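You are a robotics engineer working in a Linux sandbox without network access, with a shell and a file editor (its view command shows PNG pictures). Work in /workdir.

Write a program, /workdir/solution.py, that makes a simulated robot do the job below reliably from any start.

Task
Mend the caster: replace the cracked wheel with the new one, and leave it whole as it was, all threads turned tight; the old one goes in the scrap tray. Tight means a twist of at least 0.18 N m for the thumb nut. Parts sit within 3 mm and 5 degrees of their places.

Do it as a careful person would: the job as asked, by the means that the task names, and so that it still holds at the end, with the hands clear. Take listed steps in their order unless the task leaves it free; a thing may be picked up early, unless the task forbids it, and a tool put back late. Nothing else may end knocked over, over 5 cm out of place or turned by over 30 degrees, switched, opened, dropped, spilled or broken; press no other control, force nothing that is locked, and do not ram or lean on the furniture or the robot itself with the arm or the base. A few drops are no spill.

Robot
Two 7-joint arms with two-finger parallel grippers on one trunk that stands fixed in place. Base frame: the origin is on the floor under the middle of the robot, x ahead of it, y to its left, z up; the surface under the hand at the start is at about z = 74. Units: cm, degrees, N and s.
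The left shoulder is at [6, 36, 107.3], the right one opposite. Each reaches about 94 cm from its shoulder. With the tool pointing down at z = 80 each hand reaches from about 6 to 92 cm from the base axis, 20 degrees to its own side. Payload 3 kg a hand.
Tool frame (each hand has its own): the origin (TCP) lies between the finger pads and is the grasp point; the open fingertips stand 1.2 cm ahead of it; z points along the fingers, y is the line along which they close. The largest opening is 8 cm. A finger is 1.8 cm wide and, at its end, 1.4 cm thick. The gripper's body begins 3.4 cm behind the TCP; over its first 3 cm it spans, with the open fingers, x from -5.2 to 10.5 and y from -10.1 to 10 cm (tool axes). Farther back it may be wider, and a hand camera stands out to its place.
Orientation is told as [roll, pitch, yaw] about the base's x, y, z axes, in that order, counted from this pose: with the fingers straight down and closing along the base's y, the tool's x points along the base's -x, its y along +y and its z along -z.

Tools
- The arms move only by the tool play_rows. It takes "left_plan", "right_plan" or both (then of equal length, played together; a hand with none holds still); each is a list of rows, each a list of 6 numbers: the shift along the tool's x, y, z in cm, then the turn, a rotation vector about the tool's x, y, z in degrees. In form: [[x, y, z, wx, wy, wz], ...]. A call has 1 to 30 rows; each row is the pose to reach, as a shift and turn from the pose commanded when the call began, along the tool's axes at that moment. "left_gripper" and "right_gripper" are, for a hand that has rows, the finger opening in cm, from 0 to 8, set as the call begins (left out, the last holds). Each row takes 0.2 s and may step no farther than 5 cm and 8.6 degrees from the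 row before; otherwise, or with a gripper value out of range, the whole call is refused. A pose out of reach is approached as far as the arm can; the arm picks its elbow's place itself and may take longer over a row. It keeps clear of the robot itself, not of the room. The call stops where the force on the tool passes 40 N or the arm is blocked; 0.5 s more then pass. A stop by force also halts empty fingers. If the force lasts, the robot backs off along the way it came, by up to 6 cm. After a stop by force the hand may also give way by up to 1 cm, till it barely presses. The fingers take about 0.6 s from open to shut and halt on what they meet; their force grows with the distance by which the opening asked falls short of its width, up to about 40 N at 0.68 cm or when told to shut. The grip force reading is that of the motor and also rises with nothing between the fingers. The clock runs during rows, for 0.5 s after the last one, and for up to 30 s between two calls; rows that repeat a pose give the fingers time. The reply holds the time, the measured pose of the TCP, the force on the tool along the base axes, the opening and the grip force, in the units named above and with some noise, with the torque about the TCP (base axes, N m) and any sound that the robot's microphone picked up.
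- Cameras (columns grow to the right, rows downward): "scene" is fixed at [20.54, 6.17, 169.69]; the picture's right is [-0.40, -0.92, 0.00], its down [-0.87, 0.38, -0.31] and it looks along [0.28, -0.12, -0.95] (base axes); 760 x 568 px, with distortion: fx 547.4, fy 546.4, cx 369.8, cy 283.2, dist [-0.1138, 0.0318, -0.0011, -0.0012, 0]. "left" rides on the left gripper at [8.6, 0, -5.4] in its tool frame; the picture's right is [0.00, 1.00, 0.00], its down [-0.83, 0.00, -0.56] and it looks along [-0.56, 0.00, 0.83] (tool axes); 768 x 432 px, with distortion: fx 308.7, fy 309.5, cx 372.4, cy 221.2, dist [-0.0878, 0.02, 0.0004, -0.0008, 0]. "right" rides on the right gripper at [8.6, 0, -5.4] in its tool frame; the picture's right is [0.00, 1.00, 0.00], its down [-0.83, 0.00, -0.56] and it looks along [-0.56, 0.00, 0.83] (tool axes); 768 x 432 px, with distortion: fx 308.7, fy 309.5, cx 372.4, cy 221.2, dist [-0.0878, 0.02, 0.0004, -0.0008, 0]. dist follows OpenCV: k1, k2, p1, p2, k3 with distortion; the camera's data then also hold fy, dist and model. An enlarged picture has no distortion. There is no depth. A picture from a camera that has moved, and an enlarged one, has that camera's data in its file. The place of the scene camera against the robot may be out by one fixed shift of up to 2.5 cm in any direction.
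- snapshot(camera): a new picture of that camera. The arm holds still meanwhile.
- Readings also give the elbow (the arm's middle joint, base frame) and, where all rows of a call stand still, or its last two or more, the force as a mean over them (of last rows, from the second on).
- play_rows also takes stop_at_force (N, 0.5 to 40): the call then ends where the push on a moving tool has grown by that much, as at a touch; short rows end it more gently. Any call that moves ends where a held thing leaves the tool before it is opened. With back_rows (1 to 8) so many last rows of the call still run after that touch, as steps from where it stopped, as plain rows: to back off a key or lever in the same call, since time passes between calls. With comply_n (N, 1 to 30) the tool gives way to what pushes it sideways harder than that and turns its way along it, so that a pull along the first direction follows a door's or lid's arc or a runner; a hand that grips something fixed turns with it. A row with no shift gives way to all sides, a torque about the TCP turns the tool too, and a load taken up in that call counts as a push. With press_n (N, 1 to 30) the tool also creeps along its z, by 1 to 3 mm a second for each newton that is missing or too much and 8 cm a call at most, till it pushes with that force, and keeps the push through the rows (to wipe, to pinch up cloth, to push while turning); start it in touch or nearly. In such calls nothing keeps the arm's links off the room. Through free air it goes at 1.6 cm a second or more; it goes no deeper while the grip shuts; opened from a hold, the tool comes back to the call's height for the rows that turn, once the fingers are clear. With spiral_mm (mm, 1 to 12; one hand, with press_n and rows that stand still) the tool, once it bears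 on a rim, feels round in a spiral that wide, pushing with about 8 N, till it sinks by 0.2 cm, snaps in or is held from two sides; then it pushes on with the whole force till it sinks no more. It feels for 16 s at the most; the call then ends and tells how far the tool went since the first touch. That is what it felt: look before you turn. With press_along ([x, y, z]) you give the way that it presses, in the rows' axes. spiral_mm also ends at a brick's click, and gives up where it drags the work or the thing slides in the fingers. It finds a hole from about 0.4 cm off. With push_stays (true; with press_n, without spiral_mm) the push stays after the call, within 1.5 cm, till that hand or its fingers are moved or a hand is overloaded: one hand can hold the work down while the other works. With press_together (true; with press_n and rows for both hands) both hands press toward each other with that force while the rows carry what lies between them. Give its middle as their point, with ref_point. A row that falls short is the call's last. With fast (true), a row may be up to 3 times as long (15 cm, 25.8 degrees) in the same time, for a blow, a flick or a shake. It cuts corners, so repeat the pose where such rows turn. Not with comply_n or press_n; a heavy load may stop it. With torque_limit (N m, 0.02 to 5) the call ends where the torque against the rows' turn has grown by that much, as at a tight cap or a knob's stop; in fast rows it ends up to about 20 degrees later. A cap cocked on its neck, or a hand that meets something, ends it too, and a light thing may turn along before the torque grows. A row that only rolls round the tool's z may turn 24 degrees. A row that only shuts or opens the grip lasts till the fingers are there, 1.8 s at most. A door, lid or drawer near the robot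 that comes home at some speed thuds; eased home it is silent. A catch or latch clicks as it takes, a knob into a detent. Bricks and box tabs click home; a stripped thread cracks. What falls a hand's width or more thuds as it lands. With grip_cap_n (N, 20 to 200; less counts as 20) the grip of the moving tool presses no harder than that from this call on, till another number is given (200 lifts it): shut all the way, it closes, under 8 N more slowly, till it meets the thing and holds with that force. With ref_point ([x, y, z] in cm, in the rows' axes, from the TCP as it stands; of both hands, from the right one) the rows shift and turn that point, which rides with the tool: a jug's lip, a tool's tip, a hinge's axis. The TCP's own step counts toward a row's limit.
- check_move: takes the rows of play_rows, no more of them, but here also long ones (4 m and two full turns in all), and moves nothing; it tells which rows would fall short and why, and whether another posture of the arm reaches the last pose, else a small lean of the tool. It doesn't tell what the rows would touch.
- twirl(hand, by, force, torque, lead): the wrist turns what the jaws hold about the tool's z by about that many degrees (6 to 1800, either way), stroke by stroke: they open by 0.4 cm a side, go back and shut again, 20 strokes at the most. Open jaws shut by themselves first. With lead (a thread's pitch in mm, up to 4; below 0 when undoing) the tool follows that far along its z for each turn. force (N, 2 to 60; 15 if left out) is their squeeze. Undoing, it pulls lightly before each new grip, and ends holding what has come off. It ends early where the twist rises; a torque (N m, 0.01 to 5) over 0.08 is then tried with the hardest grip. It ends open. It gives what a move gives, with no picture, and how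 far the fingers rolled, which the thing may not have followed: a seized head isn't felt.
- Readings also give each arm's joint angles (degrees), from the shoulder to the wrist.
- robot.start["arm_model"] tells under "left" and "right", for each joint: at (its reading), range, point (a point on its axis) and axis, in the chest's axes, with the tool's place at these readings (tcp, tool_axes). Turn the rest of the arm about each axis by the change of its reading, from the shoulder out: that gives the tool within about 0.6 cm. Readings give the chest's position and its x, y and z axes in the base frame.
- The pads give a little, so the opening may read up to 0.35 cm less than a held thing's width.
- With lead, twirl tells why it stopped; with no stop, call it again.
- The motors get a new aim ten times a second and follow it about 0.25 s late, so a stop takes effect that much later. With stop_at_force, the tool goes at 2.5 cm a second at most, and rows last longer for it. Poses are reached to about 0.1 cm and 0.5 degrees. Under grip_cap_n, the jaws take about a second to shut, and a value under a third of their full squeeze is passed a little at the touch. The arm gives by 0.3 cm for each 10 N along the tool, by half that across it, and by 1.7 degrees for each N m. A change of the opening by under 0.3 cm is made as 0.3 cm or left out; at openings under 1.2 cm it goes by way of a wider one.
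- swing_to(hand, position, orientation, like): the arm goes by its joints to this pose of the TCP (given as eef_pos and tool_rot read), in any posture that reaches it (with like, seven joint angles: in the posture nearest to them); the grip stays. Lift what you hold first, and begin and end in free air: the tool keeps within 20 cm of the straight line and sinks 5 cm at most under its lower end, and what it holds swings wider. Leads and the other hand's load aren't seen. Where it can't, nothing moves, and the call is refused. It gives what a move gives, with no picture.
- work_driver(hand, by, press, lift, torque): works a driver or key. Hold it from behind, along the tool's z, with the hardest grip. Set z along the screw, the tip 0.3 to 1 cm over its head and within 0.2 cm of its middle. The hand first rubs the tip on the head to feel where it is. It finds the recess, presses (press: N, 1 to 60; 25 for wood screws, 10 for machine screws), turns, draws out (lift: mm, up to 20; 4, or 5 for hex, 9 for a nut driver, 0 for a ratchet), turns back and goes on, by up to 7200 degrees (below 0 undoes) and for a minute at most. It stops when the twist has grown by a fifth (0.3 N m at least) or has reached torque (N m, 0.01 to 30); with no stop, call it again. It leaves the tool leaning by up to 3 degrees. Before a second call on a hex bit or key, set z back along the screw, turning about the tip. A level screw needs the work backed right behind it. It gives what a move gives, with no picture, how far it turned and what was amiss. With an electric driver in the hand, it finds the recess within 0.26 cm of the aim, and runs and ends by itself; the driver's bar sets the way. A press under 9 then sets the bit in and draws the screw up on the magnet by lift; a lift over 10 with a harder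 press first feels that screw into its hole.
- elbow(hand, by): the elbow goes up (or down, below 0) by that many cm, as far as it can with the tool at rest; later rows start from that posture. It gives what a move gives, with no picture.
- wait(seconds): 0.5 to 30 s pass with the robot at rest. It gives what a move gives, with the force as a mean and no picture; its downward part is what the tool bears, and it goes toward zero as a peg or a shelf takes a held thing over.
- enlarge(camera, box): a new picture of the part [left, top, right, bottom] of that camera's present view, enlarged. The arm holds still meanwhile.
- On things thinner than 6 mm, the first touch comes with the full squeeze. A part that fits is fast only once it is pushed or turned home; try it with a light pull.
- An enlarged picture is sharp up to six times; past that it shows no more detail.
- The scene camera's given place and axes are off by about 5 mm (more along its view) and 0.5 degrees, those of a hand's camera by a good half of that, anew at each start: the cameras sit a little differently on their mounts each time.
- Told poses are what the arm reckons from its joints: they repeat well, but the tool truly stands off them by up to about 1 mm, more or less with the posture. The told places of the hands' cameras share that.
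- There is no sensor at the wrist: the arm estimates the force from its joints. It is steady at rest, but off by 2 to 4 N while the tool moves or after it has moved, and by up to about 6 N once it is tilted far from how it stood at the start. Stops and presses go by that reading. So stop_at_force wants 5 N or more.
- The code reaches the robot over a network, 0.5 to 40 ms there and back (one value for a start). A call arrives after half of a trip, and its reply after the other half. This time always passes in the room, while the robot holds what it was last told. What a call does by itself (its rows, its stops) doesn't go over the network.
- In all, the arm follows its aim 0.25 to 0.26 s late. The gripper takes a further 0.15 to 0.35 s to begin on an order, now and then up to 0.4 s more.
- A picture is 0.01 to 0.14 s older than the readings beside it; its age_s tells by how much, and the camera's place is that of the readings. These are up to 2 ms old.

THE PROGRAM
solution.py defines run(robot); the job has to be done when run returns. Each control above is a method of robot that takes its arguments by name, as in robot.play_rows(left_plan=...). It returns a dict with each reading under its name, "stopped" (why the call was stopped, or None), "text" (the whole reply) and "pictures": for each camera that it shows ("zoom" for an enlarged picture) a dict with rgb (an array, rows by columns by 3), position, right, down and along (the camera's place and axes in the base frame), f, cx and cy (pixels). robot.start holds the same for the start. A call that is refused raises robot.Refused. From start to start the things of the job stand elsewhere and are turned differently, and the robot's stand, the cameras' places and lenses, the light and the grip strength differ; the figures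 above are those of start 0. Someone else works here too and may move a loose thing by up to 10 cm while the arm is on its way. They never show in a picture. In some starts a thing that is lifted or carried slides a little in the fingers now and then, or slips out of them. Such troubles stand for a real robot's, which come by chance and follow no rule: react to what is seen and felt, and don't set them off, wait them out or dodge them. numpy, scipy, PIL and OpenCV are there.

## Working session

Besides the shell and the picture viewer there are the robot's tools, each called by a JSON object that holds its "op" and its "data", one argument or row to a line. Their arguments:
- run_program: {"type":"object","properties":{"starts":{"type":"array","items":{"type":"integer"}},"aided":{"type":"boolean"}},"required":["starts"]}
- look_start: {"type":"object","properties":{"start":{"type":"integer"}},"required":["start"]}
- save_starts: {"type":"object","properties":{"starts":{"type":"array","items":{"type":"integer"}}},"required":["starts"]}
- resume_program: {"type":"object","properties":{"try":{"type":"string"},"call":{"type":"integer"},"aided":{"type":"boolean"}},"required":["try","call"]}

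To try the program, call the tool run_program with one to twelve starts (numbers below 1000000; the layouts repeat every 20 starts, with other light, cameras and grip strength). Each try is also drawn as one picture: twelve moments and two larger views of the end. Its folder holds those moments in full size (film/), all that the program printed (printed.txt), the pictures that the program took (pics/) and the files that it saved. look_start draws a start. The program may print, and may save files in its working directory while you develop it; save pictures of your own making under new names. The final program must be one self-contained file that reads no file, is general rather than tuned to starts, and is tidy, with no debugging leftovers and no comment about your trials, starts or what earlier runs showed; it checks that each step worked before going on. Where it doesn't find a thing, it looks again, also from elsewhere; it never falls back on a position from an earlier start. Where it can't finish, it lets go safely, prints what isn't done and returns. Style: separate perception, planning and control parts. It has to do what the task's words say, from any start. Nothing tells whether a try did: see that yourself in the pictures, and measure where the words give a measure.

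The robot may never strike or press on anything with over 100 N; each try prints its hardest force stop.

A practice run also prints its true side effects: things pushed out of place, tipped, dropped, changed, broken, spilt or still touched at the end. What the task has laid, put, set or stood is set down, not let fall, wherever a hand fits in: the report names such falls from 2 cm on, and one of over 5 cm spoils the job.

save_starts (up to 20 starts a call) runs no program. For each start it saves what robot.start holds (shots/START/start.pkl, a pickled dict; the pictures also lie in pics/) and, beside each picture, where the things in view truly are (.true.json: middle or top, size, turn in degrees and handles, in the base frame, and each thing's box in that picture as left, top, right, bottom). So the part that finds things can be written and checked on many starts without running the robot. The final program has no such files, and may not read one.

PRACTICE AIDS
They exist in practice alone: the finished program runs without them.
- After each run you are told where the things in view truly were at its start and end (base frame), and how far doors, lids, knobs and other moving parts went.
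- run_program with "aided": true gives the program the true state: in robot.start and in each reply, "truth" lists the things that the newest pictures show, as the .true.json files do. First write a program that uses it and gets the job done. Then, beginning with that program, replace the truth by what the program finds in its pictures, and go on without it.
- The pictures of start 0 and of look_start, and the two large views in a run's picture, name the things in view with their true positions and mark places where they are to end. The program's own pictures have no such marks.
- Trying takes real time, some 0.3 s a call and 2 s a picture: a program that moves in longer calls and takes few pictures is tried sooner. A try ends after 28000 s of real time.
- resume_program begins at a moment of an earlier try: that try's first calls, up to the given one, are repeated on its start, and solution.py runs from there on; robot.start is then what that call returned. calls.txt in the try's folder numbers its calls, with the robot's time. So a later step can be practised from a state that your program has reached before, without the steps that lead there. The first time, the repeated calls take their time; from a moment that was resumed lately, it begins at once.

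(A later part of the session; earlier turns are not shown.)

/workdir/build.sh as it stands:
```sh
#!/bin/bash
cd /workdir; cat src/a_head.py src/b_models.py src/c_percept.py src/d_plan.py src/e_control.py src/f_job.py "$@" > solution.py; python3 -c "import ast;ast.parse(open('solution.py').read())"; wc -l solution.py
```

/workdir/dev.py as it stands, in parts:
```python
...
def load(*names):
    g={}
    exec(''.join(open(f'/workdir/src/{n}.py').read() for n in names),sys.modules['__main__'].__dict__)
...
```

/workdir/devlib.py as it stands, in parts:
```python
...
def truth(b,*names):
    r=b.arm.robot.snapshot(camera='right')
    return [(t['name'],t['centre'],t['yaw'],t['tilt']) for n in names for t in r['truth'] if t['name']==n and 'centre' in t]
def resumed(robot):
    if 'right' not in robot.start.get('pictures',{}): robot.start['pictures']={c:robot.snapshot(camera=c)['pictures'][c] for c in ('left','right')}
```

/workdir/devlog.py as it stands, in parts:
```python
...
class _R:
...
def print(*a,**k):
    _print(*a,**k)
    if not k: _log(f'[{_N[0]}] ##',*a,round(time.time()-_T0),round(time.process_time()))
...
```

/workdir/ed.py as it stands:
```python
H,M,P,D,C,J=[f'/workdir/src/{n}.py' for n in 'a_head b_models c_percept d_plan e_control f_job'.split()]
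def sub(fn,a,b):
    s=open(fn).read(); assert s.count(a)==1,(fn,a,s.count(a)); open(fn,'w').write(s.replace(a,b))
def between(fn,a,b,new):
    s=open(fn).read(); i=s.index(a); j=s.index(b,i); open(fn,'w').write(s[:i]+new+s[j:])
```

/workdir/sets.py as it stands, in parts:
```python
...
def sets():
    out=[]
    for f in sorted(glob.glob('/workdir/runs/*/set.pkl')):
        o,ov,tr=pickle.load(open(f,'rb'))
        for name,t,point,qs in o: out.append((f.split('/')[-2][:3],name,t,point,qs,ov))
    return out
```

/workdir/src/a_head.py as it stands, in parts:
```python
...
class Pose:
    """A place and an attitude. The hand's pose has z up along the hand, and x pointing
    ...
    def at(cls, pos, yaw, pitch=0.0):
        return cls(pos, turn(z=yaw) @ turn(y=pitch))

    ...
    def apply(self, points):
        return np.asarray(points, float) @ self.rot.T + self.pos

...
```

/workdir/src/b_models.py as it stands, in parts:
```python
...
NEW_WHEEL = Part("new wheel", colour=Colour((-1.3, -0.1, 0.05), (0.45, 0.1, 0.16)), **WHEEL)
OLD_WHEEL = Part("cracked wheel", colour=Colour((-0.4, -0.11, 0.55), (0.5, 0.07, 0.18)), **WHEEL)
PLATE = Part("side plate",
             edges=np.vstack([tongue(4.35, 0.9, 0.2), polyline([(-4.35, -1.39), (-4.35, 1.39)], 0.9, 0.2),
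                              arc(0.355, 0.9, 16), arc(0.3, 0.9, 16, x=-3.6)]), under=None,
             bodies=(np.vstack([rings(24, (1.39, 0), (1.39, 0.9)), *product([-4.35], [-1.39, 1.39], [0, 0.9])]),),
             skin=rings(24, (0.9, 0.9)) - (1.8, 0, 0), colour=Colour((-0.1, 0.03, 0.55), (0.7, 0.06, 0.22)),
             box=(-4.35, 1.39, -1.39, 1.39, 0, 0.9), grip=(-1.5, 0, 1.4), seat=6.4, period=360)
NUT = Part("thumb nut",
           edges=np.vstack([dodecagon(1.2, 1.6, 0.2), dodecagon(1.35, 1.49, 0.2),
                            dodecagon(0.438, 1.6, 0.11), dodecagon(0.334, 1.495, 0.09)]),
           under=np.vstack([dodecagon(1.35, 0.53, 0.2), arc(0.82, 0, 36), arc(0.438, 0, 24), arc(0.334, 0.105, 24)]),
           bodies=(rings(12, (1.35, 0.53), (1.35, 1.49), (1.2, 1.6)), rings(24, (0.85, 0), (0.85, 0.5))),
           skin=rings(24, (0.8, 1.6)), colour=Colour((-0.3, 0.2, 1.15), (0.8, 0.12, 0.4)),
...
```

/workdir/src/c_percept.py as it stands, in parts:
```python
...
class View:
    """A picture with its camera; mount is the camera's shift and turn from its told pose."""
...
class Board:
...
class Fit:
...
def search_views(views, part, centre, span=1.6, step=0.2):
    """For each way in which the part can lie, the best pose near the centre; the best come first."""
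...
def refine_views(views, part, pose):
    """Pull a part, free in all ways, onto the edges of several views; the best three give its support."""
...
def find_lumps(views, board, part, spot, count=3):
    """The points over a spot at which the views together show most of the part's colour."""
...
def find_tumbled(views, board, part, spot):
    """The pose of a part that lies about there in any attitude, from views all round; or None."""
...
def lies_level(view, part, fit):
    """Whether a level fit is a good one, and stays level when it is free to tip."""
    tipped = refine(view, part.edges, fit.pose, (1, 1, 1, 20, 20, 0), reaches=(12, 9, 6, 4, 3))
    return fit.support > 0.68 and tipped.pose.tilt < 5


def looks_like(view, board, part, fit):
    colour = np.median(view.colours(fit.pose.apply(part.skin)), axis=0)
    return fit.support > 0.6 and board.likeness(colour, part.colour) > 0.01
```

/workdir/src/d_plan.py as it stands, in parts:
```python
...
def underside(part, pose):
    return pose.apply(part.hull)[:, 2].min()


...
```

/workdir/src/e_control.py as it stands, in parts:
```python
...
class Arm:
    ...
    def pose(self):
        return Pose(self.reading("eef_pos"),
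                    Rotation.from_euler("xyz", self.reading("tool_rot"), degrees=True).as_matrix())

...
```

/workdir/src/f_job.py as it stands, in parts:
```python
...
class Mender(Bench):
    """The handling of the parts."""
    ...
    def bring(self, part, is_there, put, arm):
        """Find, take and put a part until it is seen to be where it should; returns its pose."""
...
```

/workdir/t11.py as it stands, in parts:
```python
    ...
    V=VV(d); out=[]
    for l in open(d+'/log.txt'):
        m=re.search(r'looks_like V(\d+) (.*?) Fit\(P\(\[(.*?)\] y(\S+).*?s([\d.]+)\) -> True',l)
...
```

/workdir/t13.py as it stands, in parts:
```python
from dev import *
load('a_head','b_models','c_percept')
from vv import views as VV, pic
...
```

View /workdir/tmp/a.png

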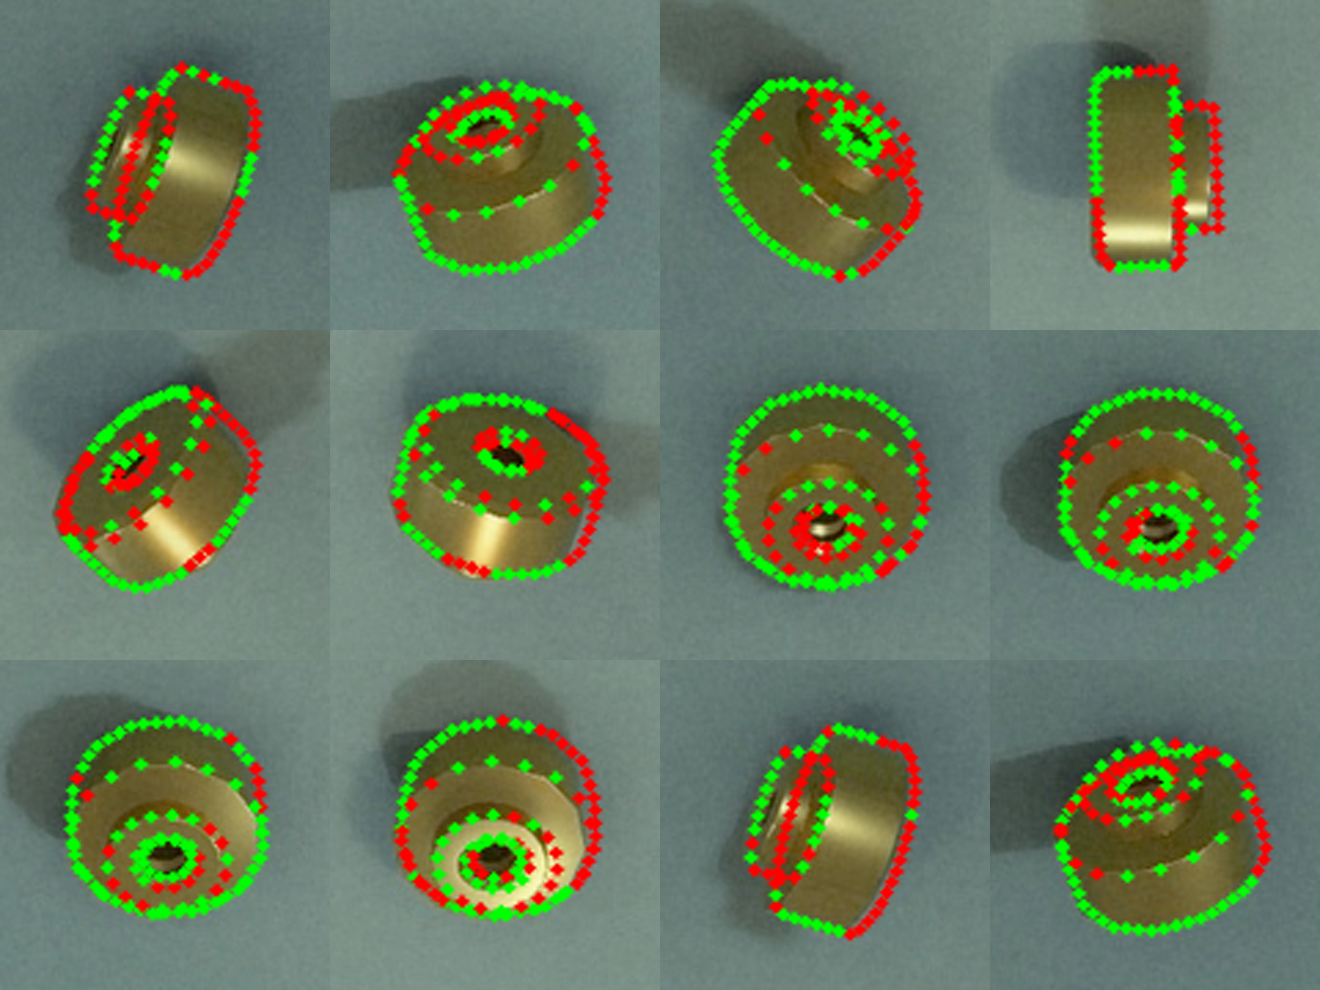

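```bash
cd /workdir && cat > t14.py <<'E'
import sys,re,glob; from sets import *; from dev import *; from vv import views as VV
load('a_head','b_models','c_percept','d_plan')
PARTS={p.name:p for p in (NUT,PLATE,OLD_WHEEL,NEW_WHEEL)}
def report(tag,views,board,part,spot,truth=None):
    out=[]
    for lump in find_lumps(views,board,part,spot):
        fit=max((refine_views(views,part,p) for p in search_views(views,part,lump)[:8]),key=lambda f:f.support)
        c=fit.pose.apply(part.centre)
        n=sum(bool(looks_like(v,board,part,Fit(fit.pose,1))) for v in views)
        err='' if truth is None else f' err{np.linalg.norm(c-truth["centre"]):.1f}/{truth["tilt"]}'
        out.append(f'[{np.round(c,1)} t{fit.pose.tilt:.0f} s{fit.support:.2f} col{n}/{len(views)} u{underside(part,fit.pose)-board.z:.1f}{err}]')
    print(tag,part.name,*out,flush=True)
if sys.argv[1]=='sets':
    board=Board(Pose.at([59.25,-11.97,75.04],0.5),np.array([4.48,0.13,-0.17]))
    for i,(r,name,t,point,qs,ov) in enumerate(sets()):
        report(i,[View(pic(q),q['mount']) for q in qs],board,PARTS[name],point,t)
else:
  for d in sys.argv[1:]:
    V=VV(d); L=open(d+'/log.txt').read()
    m=re.findall(r'find_board V\d+ -> B\(P\(\[(.*?)\] y(\S+) t0.0\) \[(.*?)\]',L)[-1]
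    board=Board(Pose.at(np.array(m[0].split(),float)+[0,0,0.13],float(m[1])),np.array(m[2].split(),float))
    for m in re.finditer(r'find_lumps \[(.*?)\] (.*?) \[(.*?)\] -> (\[.*\])',L):
        if m[4]=='[]': continue
        report(d[-12:]+' '+m[1][:3],[View(pic(V[int(n.strip()[1:])]),V[int(n.strip()[1:])]['mount']) for n in m[1].split(',')],board,PARTS[m[2]],np.array(m[3].split(),float))
E
(timeout 560 python3 t14.py sets > tmp/o1.txt 2>&1 &) ; timeout 560 python3 t14.py runs/037_* runs/038_start126 runs/034_* > tmp/o2.txt 2>&1; sleep 5; cat tmp/o1.txt tmp/o2.txt
```

```text
0 cracked wheel [[50.1  8.1 77.6] t53 s0.97 col6/6 u0.4 err0.2/53] [[50.1  8.1 77.6] t54 s0.97 col6/6 u0.4 err0.2/53] [[50.9  8.1 77.3] t58 s0.50 col6/6 u0.0 err0.8/53]
1 new wheel [[65.5 -0.2 76.1] t0 s1.00 col4/4 u0.1 err0.3/0] [[65.2 -0.2 75.6] t7 s0.77 col4/4 u-0.6 err0.5/0] [[65.5 -0.2 76.1] t0 s1.00 col4/4 u0.1 err0.3/0]
2 side plate [[ 63.8 -24.   75.5] t1 s0.97 col3/3 u0.0 err0.2/0] [[ 55.6 -16.7  78.8] t4 s0.55 col2/3 u3.1 err11.6/0] [[ 63.8 -24.   75.6] t3 s0.97 col3/3 u-0.0 err0.3/0]
3 thumb nut [[ 51.3 -28.   75.9] t180 s0.86 col4/4 u0.0 err0.2/180] [[ 51.5 -28.5  76.7] t153 s0.40 col4/4 u0.4 err1.1/180] [[ 51.3 -28.   75.9] t180 s0.86 col4/4 u0.0 err0.2/180]
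4 cracked wheel [[ 57.3 -22.   77.3] t90 s1.00 col6/6 u-0.1 err0.2/90] [[ 57.3 -22.   77.2] t90 s1.00 col6/6 u-0.1 err0.1/90] [[ 54.7 -23.4  76.4] t59 s0.38 col5/6 u-0.9 err3.0/90]
5 new wheel [[ 45.7 -28.7  76. ] t0 s0.99 col4/4 u-0.0 err0.2/0] [[ 45.7 -28.7  76. ] t0 s0.99 col4/4 u-0.0 err0.2/0] [[ 45.8 -29.2  76.7] t5 s0.52 col4/4 u0.5 err1.0/0]
6 side plate [[ 46.9 -23.6  75.5] t0 s0.96 col4/4 u-0.0 err0.2/0] [[ 46.9 -23.6  75.5] t0 s0.96 col4/4 u-0.0 err0.2/0] [[ 46.9 -23.6  75.5] t0 s0.96 col4/4 u-0.0 err0.2/0]
7 thumb nut [[ 54.3 -24.5  75.9] t1 s0.85 col4/4 u0.0 err0.2/0] [[ 54.3 -24.6  76.5] t165 s0.54 col4/4 u0.4 err0.8/0] [[ 54.3 -24.5  75.9] t1 s0.85 col4/4 u0.0 err0.2/0]
8 cracked wheel [[ 44.6 -18.1  76. ] t1 s0.98 col6/6 u-0.0 err0.2/0] [[ 44.6 -18.1  76. ] t1 s0.98 col6/6 u-0.0 err0.2/0] [[ 41.1 -21.1  75.6] t71 s0.37 col6/6 u-1.8 err4.7/0]
9 new wheel [[ 60.5 -20.2  76. ] t0 s0.98 col4/4 u0.0 err0.2/180] [[ 60.5 -20.2  76. ] t0 s0.98 col4/4 u0.0 err0.2/180] [[ 60.9 -20.3  76.1] t18 s0.52 col4/4 u-0.4 err0.5/180]
10 side plate [[ 54.6 -21.1  75.5] t0 s0.92 col4/4 u-0.0 err0.2/180] [[ 55.1 -21.5  76.4] t21 s0.48 col4/4 u-0.1 err1.2/180] [[ 55.8 -16.7  78.9] t2 s0.62 col4/4 u3.3 err5.9/180]
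11 thumb nut [[ 54.5 -24.6  75.8] t1 s0.85 col4/4 u-0.0 err0.2/0] [[ 54.7 -25.   76.6] t148 s0.46 col4/4 u0.2 err0.9/0] [[ 54.5 -24.6  75.8] t1 s0.84 col4/4 u-0.0 err0.2/0]
12 cracked wheel [[ 49.2 -17.3  76. ] t0 s1.00 col6/6 u-0.0 err0.2/180] [[56.2 -9.8 80.2] t40 s0.38 col4/6 u3.2 err11.2/180] [[ 48.9 -17.3  76.6] t36 s0.46 col6/6 u-0.3 err0.9/180]
13 new wheel [[ 57.6 -22.2  77.2] t90 s0.99 col4/4 u-0.1 err0.2/90] [[ 57.6 -22.2  77.2] t90 s0.98 col4/4 u-0.1 err0.2/90] [[ 57.6 -22.2  77.2] t90 s0.99 col4/4 u-0.1 err0.2/90]
037_start100 V42 new wheel [[ 57.5 -13.1  76.7] t24 s1.00 col6/6 u0.0] [[ 57.5 -13.1  76.7] t24 s1.00 col6/6 u0.0] [[ 58.  -13.2  75.9] t21 s0.57 col6/6 u-0.7]
037_start100 V64 side plate [[53.  -5.3 81.6] t23 s0.46 col5/6 u5.2] [[46.3 -9.2 76.4] t90 s0.82 col4/6 u-0.0] [[46.3 -9.2 76.4] t90 s0.82 col4/6 u-0.0]
037_start104 V34 cracked wheel [[58.3 -9.4 79.8] t56 s0.42 col6/6 u2.5] [[ 58.5 -11.7  82.1] t47 s0.46 col6/6 u5.0] [[55.4 -9.4 81.5] t62 s0.41 col6/6 u4.2]
037_start104 V40 cracked wheel [[ 77.8 -10.5  76.2] t73 s0.38 col3/3 u-1.2] [[79.  -7.1 74.4] t42 s0.41 col3/3 u-2.7] [[ 77.8 -11.   76.2] t73 s0.40 col3/3 u-1.2]
037_start104 V43 cracked wheel [[77.7 -9.4 76.4] t73 s0.42 col3/3 u-1.0] [[77.8 -3.6 76. ] t71 s0.50 col3/3 u-1.4] [[ 77.8 -12.   76.2] t72 s0.44 col3/3 u-1.2]
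037_start104 V46 cracked wheel [[77.7 -9.1 76.2] t74 s0.41 col3/3 u-1.2] [[77.8 -8.7 76.1] t72 s0.40 col3/3 u-1.3] [[77.7 -2.3 76.2] t72 s0.49 col3/3 u-1.2]
037_start104 V49 cracked wheel [[ 57.8 -10.   81.9] t56 s0.47 col4/6 u4.6] [[ 56.5 -13.2  80.7] t38 s0.49 col5/6 u3.8] [[ 45.9 -24.6  76. ] t1 s0.93 col3/6 u-0.0]
037_start104 V67 new wheel [[ 61.  -22.6  76.6] t27 s1.00 col6/6 u-0.1] [[ 61.  -22.6  76.6] t26 s0.98 col6/6 u-0.1] [[ 61.  -22.6  76.6] t27 s1.00 col6/6 u-0.1]
037_start107 V76 thumb nut [[ 31.8 -24.1  76.2] t90 s0.78 col4/4 u-0.2] [[ 31.6 -24.   76. ] t93 s0.59 col4/4 u-0.4] [[ 31.5 -23.5  77.3] t146 s0.36 col4/4 u1.0]
038_start126 V24 thumb nut [[ 76.2 -20.6  75.9] t179 s0.89 col6/6 u0.0]
038_start126 V37 thumb nut [[ 84.1 -24.9  75.9] t179 s0.85 col4/4 u0.0] [[ 84.1 -24.8  75.9] t179 s0.81 col4/4 u0.1]
038_start126 V51 thumb nut [[ 84.1 -24.8  75.9] t179 s0.84 col4/4 u0.0] [[ 84.1 -24.8  75.9] t179 s0.84 col4/4 u0.0]
038_start126 V62 thumb nut [[ 67.9 -19.6  76.3] t91 s0.73 col6/6 u-0.0] [[ 68.6 -19.7  75.7] t37 s0.49 col6/6 u-0.5]
038_start126 V78 thumb nut [[ 67.8 -19.6  76.3] t91 s0.76 col6/6 u-0.0]
038_start126 V96 thumb nut [[ 67.9 -19.6  76.3] t89 s0.78 col6/6 u-0.0] [[ 68.5 -19.8  75.9] t47 s0.47 col6/6 u-0.3]
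034_start101 V55 new wheel [[ 24.6 -13.7  80.1] t61 s0.31 col4/6 u2.8] [[ 25.2 -13.6  80.3] t49 s0.40 col5/6 u3.1] [[ 24.3 -10.   80.7] t59 s0.32 col3/6 u3.4]
034_start101 V61 new wheel [[ 24.1 -11.6  79.5] t48 s0.35 col5/6 u2.3] [[22.7 -5.9 79. ] t57 s0.33 col5/6 u1.7] [[24.4 -5.6 81.7] t63 s0.31 col3/6 u4.4]
034_start101 V67 new wheel [[24.3 -7.3 79.4] t72 s0.28 col5/6 u2.0] [[25.  -4.1 80.6] t59 s0.30 col2/6 u3.3] [[25.3 -2.1 79.6] t68 s0.30 col1/6 u2.2]
034_start101 V73 new wheel [[ 25.4 -14.   80.6] t50 s0.34 col4/6 u3.5] [[23.8 -8.1 79.6] t63 s0.39 col4/6 u2.3] [[21.6 -9.  77.6] t58 s0.32 col3/6 u0.3]
034_start101 V94 new wheel [[ 24.3 -31.3  79.1] t82 s0.32 col3/4 u1.7] [[ 23.  -26.9  78.7] t51 s0.35 col4/4 u1.5] [[ 24.4 -30.8  80.6] t84 s0.36 col3/4 u3.2]
034_start101 V98 new wheel [[ 24.6 -25.3  78.8] t51 s0.37 col4/4 u1.6] [[ 24.2 -23.   80.1] t46 s0.35 col4/4 u3.0] [[ 24.7 -22.8  80.3] t33 s0.31 col4/4 u3.4]
034_start101 V11 new wheel [[ 25.1 -13.6  80.5] t38 s0.32 col5/6 u3.5] [[ 24.4 -11.7  80.7] t60 s0.33 col4/6 u3.4] [[ 25.2 -16.6  80.6] t37 s0.34 col5/6 u3.6]
034_start101 V12 new wheel [[ 24.4 -11.8  79.9] t68 s0.31 col4/6 u2.5] [[23.1 -7.3 78.4] t48 s0.41 col4/6 u1.3] [[24.6 -3.6 78.2] t67 s0.35 col2/6 u0.8]
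034_start101 V12 new wheel [[ 25.4 -14.8  80.6] t51 s0.36 col3/6 u3.4] [[24.9 -9.  77.4] t56 s0.35 col3/6 u0.2] [[24.1 -6.4 78.7] t68 s0.38 col4/6 u1.3]
034_start101 V13 new wheel [[24.3 -6.7 79.7] t59 s0.37 col5/6 u2.4] [[24.7 -5.  81.1] t62 s0.32 col4/6 u3.7] [[22.5 -8.4 77.8] t52 s0.33 col4/6 u0.6]
```

```bash
cd /workdir && pkill -f t14.py; python3 - <<'E'
from ed import *
between(P,'def find_tumbled(','def lies_level(','''def find_tumbled(views, board, part, spot):
    """The pose of a part that lies about there in any attitude, from views all round; or None."""
    fits = [refine_views(views, part, pose) for lump in find_lumps(views, board, part, spot)
            for pose in search_views(views, part, lump)[:8]]
    fits = [fit for fit in fits if fit.support > 0.66 and any(looks_like(view, board, part, fit) for view in views)]
    return max(fits, key=lambda fit: fit.support).pose if fits else None


''')
E
cat setup64.py | head -30
cat >> devlog.py <<'E'
_loc=Mender.locate
def _locate(self,part,arm):
    n=lambda p:p.name if p else None
    st=dict(board=(self.board.pose.pos,self.board.pose.rot,self.board.colour),tray=(self.tray.pos,self.tray.rot),caster=(self.caster.pos,self.caster.rot),fitted=[n(p) for p in self.fitted],places={n(p):(q.pos,q.rot) for p,q in self.places.items()},mounts=(self.right.mount,self.left.mount),arm=self.arm.side,cams=[(a.camera_in_hand.pos,a.camera_in_hand.rot) for a in (self.right,self.left)])
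    with open('states.pkl','ab') as f: pickle.dump((_N[0],st),f)
    return _loc(self,part,arm)
Mender.locate=_locate
E
./build.sh devlog.py
```

```text
def setup(robot):
    resumed(robot)
    b=Mender(robot); b.arm=b.right
    b.board=Board(Pose.at([59.25,-11.97,75.04],0.5),np.array([4.48,0.13,-0.17]))
    b.right.mount=np.array([-0.08,0.18,-0.11,-0.24,0.17,-0.25])
    b.caster=Pose.at([55.72,-18.16,75.04],-100); b.tray=Pose.at([50.4,12.5,75.04],0)
    b.places={NUT:Pose.at([54.54,-24.61,75.04],10.4),PLATE:Pose.at([64.7,-25.21,75.04],-54.4),NEW_WHEEL:Pose.at([72.47,-13.25,75.04],0)}
    b.fitted=[OLD_WHEEL]
    return b
def take(b,part,yaw=None,pitch=0,width=None):
    pose=b.seat(part) if part in b.fitted else b.places[part]
    if yaw is None: b.pick(part,pose); return
    hand=grip_pose(part,pose,yaw,pitch); b.span=width or part.width
    b.travel(hand,b.span+2); b.arm.sink_to(hand,9,slow=2); b.arm.set_jaws(0)
    b.held,b.in_hand=part,b.arm.pose.inverse()@pose; b.places.pop(part,None); b.lift()
def drop(b,xy,yaw,pitch=0,z=None):
    hand=Pose.at([*xy[:2],b.safe_z() if z is None else b.board.z+z],yaw,pitch)
    b.travel(hand); b.arm.move(hand); b.arm.set_jaws(8); b.held=None; b.arm.robot.wait(seconds=1.5); b.arm.move(b.arm.aim.at_least(b.safe_z()+2))
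1591 solution.py
```

{"op": "run_program", "data": {
  "starts": [126,101]
}}

```text
start 126: the program ran to its end; ended at 918 s after 326 calls; force stops 0; side effects: none; picture: runs/039_start126/film.png
truly, at the start (base frame, cm): caster vise middle [73.1, -3.2, 79.0], turned -46.0 degrees; new wheel middle [75.4, -28.7, 75.8], turned -122.0 degrees; side plate middle [74.9, -7.8, 81.8], turned -46.0 degrees; thumb nut middle [75.9, -8.9, 83.0], turned -46.0 degrees; cracked wheel middle [75.9, -8.9, 80.2], turned -46.0 degrees; scrap tray top [65.9, 25.7, 75.3], turned -90.0 degrees; scrap tray middle [65.9, 25.7, 76.0], turned -90.0 degrees; caster work board middle [74.9, 0.7, 74.4], turned -90.0 degrees
truly, at the end (base frame, cm): caster vise middle [73.1, -3.3, 79.0], turned -47.0 degrees; new wheel middle [75.8, -9.0, 80.2], turned -45.0 degrees; side plate middle [74.8, -7.9, 81.8], turned -47.0 degrees; thumb nut middle [75.8, -9.1, 83.0], turned -2.0 degrees; cracked wheel middle [65.7, 25.9, 76.2], turned 169.0 degrees; scrap tray top [65.9, 25.7, 75.3], turned -90.0 degrees
Done: find the caster, the tray and the new wheel.
Done: take off the thumb nut.
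Done: take off the side plate.
Done: put the cracked wheel in the tray.
Done: fit the new wheel.
Trouble: the side plate did not come up with the hand.
Trouble: the right arm stopped: stopped in row 19 (right hand): the held thing left the tool; the commanded pose is now the measured one.
Trouble: the side plate slipped out of the jaws.
Done: fit the side plate.
Done: fit and tighten the thumb nut.

start 101: the program ran to its end; ended at 876 s after 301 calls; force stops 0; side effects: none; picture: runs/039_start101/film.png
truly, at the start (base frame, cm): caster vise middle [50.4, -1.6, 79.0], turned -123.0 degrees; new wheel middle [63.2, -21.0, 75.8], turned 139.0 degrees; side plate middle [46.3, -4.3, 81.8], turned -123.0 degrees; thumb nut middle [45.5, -5.6, 83.0], turned -123.0 degrees; cracked wheel middle [45.5, -5.6, 80.2], turned -123.0 degrees; scrap tray top [40.5, 16.3, 75.3], turned -89.0 degrees; caster work board middle [50.0, -8.5, 74.4], turned -89.0 degrees; caster leaflet middle [83.6, 3.6, 87.3], turned -95.0 degrees; scrap tray middle [40.5, 16.3, 76.0], turned -89.0 degrees
truly, at the end (base frame, cm): caster vise middle [50.1, -1.8, 79.0], turned -125.0 degrees; new wheel middle [45.1, -5.6, 80.2], turned 173.0 degrees; side plate middle [45.9, -4.3, 81.8], turned -125.0 degrees; thumb nut middle [45.0, -5.6, 83.0], turned 38.0 degrees; cracked wheel middle [40.5, 16.1, 76.2], turned -110.0 degrees; scrap tray top [40.4, 16.3, 75.3], turned -89.0 degrees; caster work board middle [50.0, -8.5, 74.4], turned -89.0 degrees
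Done: find the caster, the tray and the new wheel.
Done: take off the thumb nut.
Done: take off the side plate.
Trouble: the cracked wheel did not come up with the hand.
Done: put the cracked wheel in the tray.
Done: fit the new wheel.
Trouble: the jaws missed the side plate.
Done: fit the side plate.
Trouble: the thumb nut did not come up with the hand.
Done: fit and tighten the thumb nut.
```

```bash
cd /workdir && sed -n 1,13p runs/038_start126/log.txt | cut -c1-220; cat devlib.py; sed -n 75,80p runs/038_start126/calls.txt | cut -c1-150; grep -n "Trouble" -B9 -A12 runs/039_start126/log.txt | cut -c1-240
```

```text
[4]     find_board V2 -> B(P([75.62  1.   74.9 ] y0.0 t0.0) [ 4.39  0.16 -0.18]) 
[10]     find_board V3 -> B(P([75.58  0.97 74.9 ] y0.2 t0.0) [ 4.4   0.16 -0.18]) 
[10]     find_tray V3 -> P([66.25 25.62 74.9 ] y0.0 t0.0) 
[10]     find_vise V3 -> [72.48 -2.04 74.9 ] 
[11]     fit_vise V4 [72.48 -2.04 74.9 ] -> Fit(P([76.44 -8.77 74.9 ] y-46.2 t0.0) s0.72) 
[32]     calibrate [V5, V6, V7, V8, V9, V10] thumb nut P([76.44 -8.77 82.2 ] y-46.2 t0.0) -> [[ 0.09 -0.36  0.23  0.14 -0.48  0.27], P([75.88 -8.86 82.33] y-46.7 t0.0)] 
[32] > search new wheel right
[39]     find_tray V11 -> P([65.88 25.   75.03] y0.0 t0.0) 
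[39]     find_vise V11 -> [71.93 -2.39 75.03] 
[40]     fit_vise V12 [71.93 -2.39 75.03] -> Fit(P([75.91 -9.1  75.03] y-46.7 t0.0) s0.79) 
[40]     find_spots V11 new wheel -> [[ 74.75 -28.75  75.03], [92.75 17.75 75.03], [ 92.75 -28.    75.03], [66.5  53.5  75.03]] 
[43]     looks_like V13 new wheel Fit(P([ 75.39 -28.63  74.98] y0.0 t0.0) s1.00) -> True [-1.19 -0.12  0.05]
[43] ## Done: find the caster, the tray and the new wheel. 60 4
np.set_printoptions(suppress=True,linewidth=220,precision=2)
def short(t): return ' | '.join(l for l in t.split('\n') if not l.startswith(('left_','chest','right_elbow','right joints','right_joint','time_s')))
def truth(b,*names):
    r=b.arm.robot.snapshot(camera='right')
    return [(t['name'],t['centre'],t['yaw'],t['tilt']) for n in names for t in r['truth'] if t['name']==n and 'centre' in t]
def resumed(robot):
    if 'right' not in robot.start.get('pictures',{}): robot.start['pictures']={c:robot.snapshot(camera=c)['pictures'][c] for c in ('left','right')}
75 274.0 s play_rows
76 275.6 s play_rows
77 276.7 s play_rows
78 280.3 s play_rows
79 280.3 s enlarge
80 280.6 s check_move
111-[192] ## Done: fit the new wheel. 747 19
112-[192] > bring side plate is_seated fit_on
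113-[192] > locate side plate right
114-[196]     looks_like V41 side plate Fit(P([ 71.03 -21.48  75.02] y-91.8 t0.0) s1.00) -> True [-0.13  0.02  0.54]
115-[196] > pick side plate P([ 71.03 -21.48  75.02] y-91.8 t0.0)
116-[200]     sink_to right P([ 71.07 -19.98  76.42] y88.2 t0.0) 9.00 -> True | at P([ 71.07 -19.93  76.43] y88.1 t0.2) F[0.3, -1.4, 1.7] w4.75 g0.1 None  
117-[201]     set_jaws right 0 -> None | at P([ 71.07 -19.94  76.44] y88.1 t0.2) F[0.0, -1.4, 2.0] w2.71 g37.9 None  
118-[202] !! stopped in row 14 (right hand): the held thing left the tool; the commanded pose is now the measured one [] [71.06, -19.91, 81.67]
119-[202]     lift  -> False | at P([ 71.06 -19.91  81.67] y88.1 t0.2) F[-2.2, -2.7, 0.8] w0.0 g29.8 stopped in row 14 (right hand): the held thing left the tool; the comm  
120:[202] ## Trouble: the side plate did not come up with the hand. 768 20
121-[203]     set_jaws right 3.98 -> None | at P([ 71.06 -19.91  81.66] y88.1 t0.2) F[-2.0, -2.7, 0.6] w4.0 g0.1 None  
122-[204]     lift  -> True | at P([ 71.05 -19.93  86.59] y88.1 t0.2) F[-1.8, -2.4, 0.0] w4.0 g0.0 None  
123-[204] > locate side plate right
124-[206]     looks_like V42 side plate Fit(P([75.8  -8.81 80.47] y-44.9 t0.0) s0.44) -> False [-1.36 -0.06  0.21]
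125-[206] > search side plate right
126-[213]     find_tray V43 -> P([65.87 25.   75.03] y0.0 t0.0) 
127-[213]     find_vise V43 -> [71.83 -2.43 75.03] 
128-[214]     fit_vise V44 [71.83 -2.43 75.03] -> Fit(P([75.79 -9.14 75.03] y-47.2 t0.0) s0.79) 
129-[214]     find_spots V43 side plate -> [[ 70.75 -19.75  75.03], [75.25 -7.   75.03], [ 70.75 -22.75  75.03]] 
130-[217]     looks_like V45 side plate Fit(P([ 70.82 -21.52  75.01] y-91.0 t0.0) s1.00) -> True [-0.26  0.02  0.54]
131-[217] > pick side plate P([ 70.82 -21.52  75.01] y-91.0 t0.0)
132-[221]     sink_to right P([ 70.84 -20.02  76.41] y89.0 t0.0) 9.00 -> True | at P([ 70.85 -20.05  76.46] y88.8 t0.1) F[-2.6, -2.0, 0.8] w4.8 g0.0 None  
--
135-[225]     fit_held V46 side plate P([ 70.89 -19.99  85.68] y88.8 t0.1) P([-1.47 -0.   -1.45] y-179.8 t0.1) -> Fit(P([ 70.82 -21.23  84.12] y-91.4 t0.7) s0.88) 
136-[225]     see_held  -> P([ 70.82 -21.23  84.12] y-91.4 t0.7) in hand P([-1.24  0.04 -1.56] y179.8 t0.8)
137-[225] > fit_on 
138-[225]     plan_carry right P([ 70.84 -20.02  85.82] y89.0 t0.0) P([81.09 -6.34 85.82] y27.8 t0.0) -> [P([ 78.68 -13.89  85.82] y57.6 t0.0)] 
139-[227]     fit_caster V47 P([75.79 -9.14 75.03] y-47.2 t0.0) [new wheel] -> Fit(P([75.79 -8.91 75.03] y-46.6 t0.0) s0.86) 
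140-[228]     fit_held V48 side plate P([81.05 -6.37 85.81] y27.7 t0.0) P([-1.24  0.04 -1.56] y179.8 t0.8) -> Fit(P([79.79 -6.99 84.31] y-152.6 t0.5) s0.91) 
141-[228]     see_held  -> P([79.79 -6.99 84.31] y-152.6 t0.5) in hand P([-1.41  0.04 -1.5 ] y179.7 t0.5)
142-[228]     plan_carry right P([81.09 -6.34 85.82] y27.8 t0.0) P([ 74.85 -14.36  85.75] y133.7 t0.5) -> [P([ 78.68 -13.89  85.82] y78.2 t0.0)] 
143-[229] !! stopped in row 19 (right hand): the held thing left the tool; the commanded pose is now the measured one [] [74.86, -12.35, 85.69]
144:[229] ## Trouble: the right arm stopped: stopped in row 19 (right hand): the held thing left the tool; the commanded pose is now the measured one. 824 24
145-[230]     set_jaws right 3.98 -> None | at P([ 74.89 -12.35  85.7 ] y133.7 t0.6) F[-0.5, -0.7, 1.2] w4.0 g0.0 None  
146-[231]     lift  -> True | at P([ 74.88 -12.34  86.59] y133.7 t0.6) F[-0.3, -1.4, 0.9] w4.0 g0.0 None  
147-[231] > locate side plate right
148-[233]     looks_like V49 side plate Fit(P([75.7  -8.84 80.38] y-46.4 t0.0) s0.48) -> False [-1.53 -0.05  0.17]
149-[233] > search side plate right
150-[240]     find_tray V50 -> P([65.87 25.   75.03] y0.0 t0.0) 
151-[240]     find_vise V50 -> [71.83 -2.44 75.03] 
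152-[241]     fit_vise V51 [71.83 -2.44 75.03] -> Fit(P([75.77 -9.14 75.03] y-47.1 t0.0) s0.80) 
153-[241]     find_spots V50 side plate -> [[ 74.75 -14.75  75.03], [75.25 -7.   75.03]] 
154-[244]     looks_like V52 side plate Fit(P([ 76.09 -15.69  75.01] y-47.0 t0.0) s0.98) -> True [-0.43  0.04  0.57]
155-[244] > pick side plate P([ 76.09 -15.69  75.01] y-47.0 t0.0)
156-[249]     sink_to right P([ 75.07 -14.59  76.68] y133.0 t25.0) 9.00 -> True | at P([ 75.07 -14.55  76.73] y132.8 t25.1) F[-2.6, -0.6, 0.6] w4.8 g0.1 None  
157-[250]     set_jaws right 0 -> None | at P([ 75.08 -14.56  76.64] y132.8 t25.1) F[-2.6, -0.4, 0.9] w2.73 g37.7 None  
158-[252]     lift  -> True | at P([ 74.99 -14.58  85.88] y132.8 t25.1) F[-1.9, -3.4, 0.4] w2.73 g38.0 None  
159-[253] > set_down P([ 72.76 -21.39  76.75] y42.9 t25.0)
160-[253]     plan_carry right P([ 75.07 -14.59  85.95] y133.0 t25.0) P([ 72.76 -21.39  85.95] y42.9 t25.0) -> [] 
161-[255] !! stopped in row 16 (right hand): the held thing left the tool; the commanded pose is now the measured one [] [72.78, -21.33, 79.34]
162-[255]     sink_to right P([ 72.76 -21.39  75.95] y42.9 t25.0) 7.00 -> False | at P([ 72.78 -21.33  79.34] y42.7 t25.1) F[-3.7, -0.8, 0.8] w0.0 g28.1 stopped in row 16 (right hand): the held thing left the tool; the comm  
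163:[255] ## Trouble: the side plate slipped out of the jaws. 883 28
164-[256]     set_jaws right 3.98 -> None | at P([ 72.78 -21.32  79.35] y42.7 t25.1) F[-3.9, -1.4, 0.9] w4.0 g0.0 None  
165-[257]     lift  -> True | at P([ 72.79 -21.34  86.66] y42.7 t25.1) F[-1.2, -1.8, -0.8] w4.0 g0.0 None  
166-[257] > locate side plate right
167-[260]     looks_like V53 side plate Fit(P([ 71.57 -22.39  75.02] y-137.2 t0.0) s1.00) -> True [-0.2   0.02  0.55]
168-[260] > pick side plate P([ 71.57 -22.39  75.02] y-137.2 t0.0)
169-[264]     sink_to right P([ 72.67 -21.37  76.42] y42.8 t0.0) 9.00 -> True | at P([ 72.61 -21.35  76.41] y42.7 t0.1) F[-2.1, -0.4, 1.1] w4.8 g0.0 None  
170-[265]     set_jaws right 0 -> None | at P([ 72.62 -21.37  76.41] y42.7 t0.1) F[-2.3, -0.4, 1.0] w2.75 g37.7 None  
171-[267]     lift  -> True | at P([ 72.65 -21.38  85.67] y42.7 t0.1) F[-1.1, -2.3, 0.8] w2.75 g38.2 None  
172-[268]     fit_held V54 side plate P([ 72.65 -21.38  85.67] y42.7 t0.1) P([-1.47 -0.06 -1.39] y-179.9 t0.1) -> Fit(P([ 71.63 -22.26  84.18] y-137.4 t0.6) s0.92) 
173-[268]     see_held  -> P([ 71.63 -22.26  84.18] y-137.4 t0.6) in hand P([-1.34  0.04 -1.49] y179.9 t0.7)
174-[268] > fit_on 
175-[268]     plan_carry right P([ 72.67 -21.37  85.74] y42.8 t0.0) P([81.07 -6.34 85.74] y27.9 t0.0) -> [P([ 72.7  -19.91  85.74] y35.9 t0.0), P([ 78.68 -13.89  85.74] y31.3 t0.0)] 
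```

```bash
cd /workdir && cat > e14.py <<'E'

def run(robot):
    resumed(robot); robot=_R(robot)
    b=Mender(robot); b.arm=b.right
    b.board=Board(Pose.at([75.58,0.97,75.03],0.2),np.array([4.4,0.16,-0.18]))
    b.right.mount=np.array([0.09,-0.36,0.23,0.14,-0.48,0.27])
    b.caster=Pose.at([75.85,-8.9,75.03],-46.7); b.tray=Pose.at([65.88,25,75.03],0)
    b.places={NEW_WHEEL:Pose.at([75.39,-28.63,75.0],0)}
    b.fitted=[OLD_WHEEL,PLATE]
    print(truth(b,'thumb nut'))
    p=b.bring(NUT,b.is_aside,b.lay_aside,b.right)
    print(p.pos,p.tilt,truth(b,'thumb nut'))
E
./build.sh devlog.py devlib.py e14.py
```

```text
1610 solution.py
```

{"op": "resume_program", "data": {
  "try": "038_start126",
  "call": 77,
  "aided": true
}}

```text
start 126: the program ran to its end; ended at 552 s after 163 calls; force stops 0; side effects: none; picture: runs/040_start126/film.png
truly, at the start (base frame, cm): caster vise middle [73.1, -3.2, 79.0], turned -46.0 degrees; new wheel middle [75.4, -28.7, 75.8], turned -122.0 degrees; side plate middle [74.9, -7.8, 81.8], turned -46.0 degrees; thumb nut middle [75.9, -8.9, 83.0], turned -46.0 degrees; cracked wheel middle [75.9, -8.9, 80.2], turned -46.0 degrees; scrap tray top [65.9, 25.7, 75.3], turned -90.0 degrees; scrap tray middle [65.9, 25.7, 76.0], turned -90.0 degrees; caster work board middle [74.9, 0.7, 74.4], turned -90.0 degrees
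truly, at the end (base frame, cm): caster vise middle [73.1, -3.3, 79.0], turned -47.0 degrees; new wheel middle [75.4, -28.7, 75.8], turned -122.0 degrees; side plate middle [74.8, -7.9, 81.8], turned -47.0 degrees; thumb nut middle [68.0, -20.0, 75.7], turned 89.0 degrees; cracked wheel middle [75.8, -9.0, 80.2], turned -47.0 degrees; scrap tray top [65.9, 25.7, 75.3], turned -90.0 degrees; caster work board middle [74.9, 0.7, 74.4], turned -90.0 degrees
[('thumb nut', [76.2, -20.7, 75.7], -31.0, 180)]
Trouble: the jaws missed the thumb nut.
[ 67.98 -19.92  74.92] 1.2074182697257333e-06 [('thumb nut', [68.0, -20.0, 75.7], 89.0, 0)]
```

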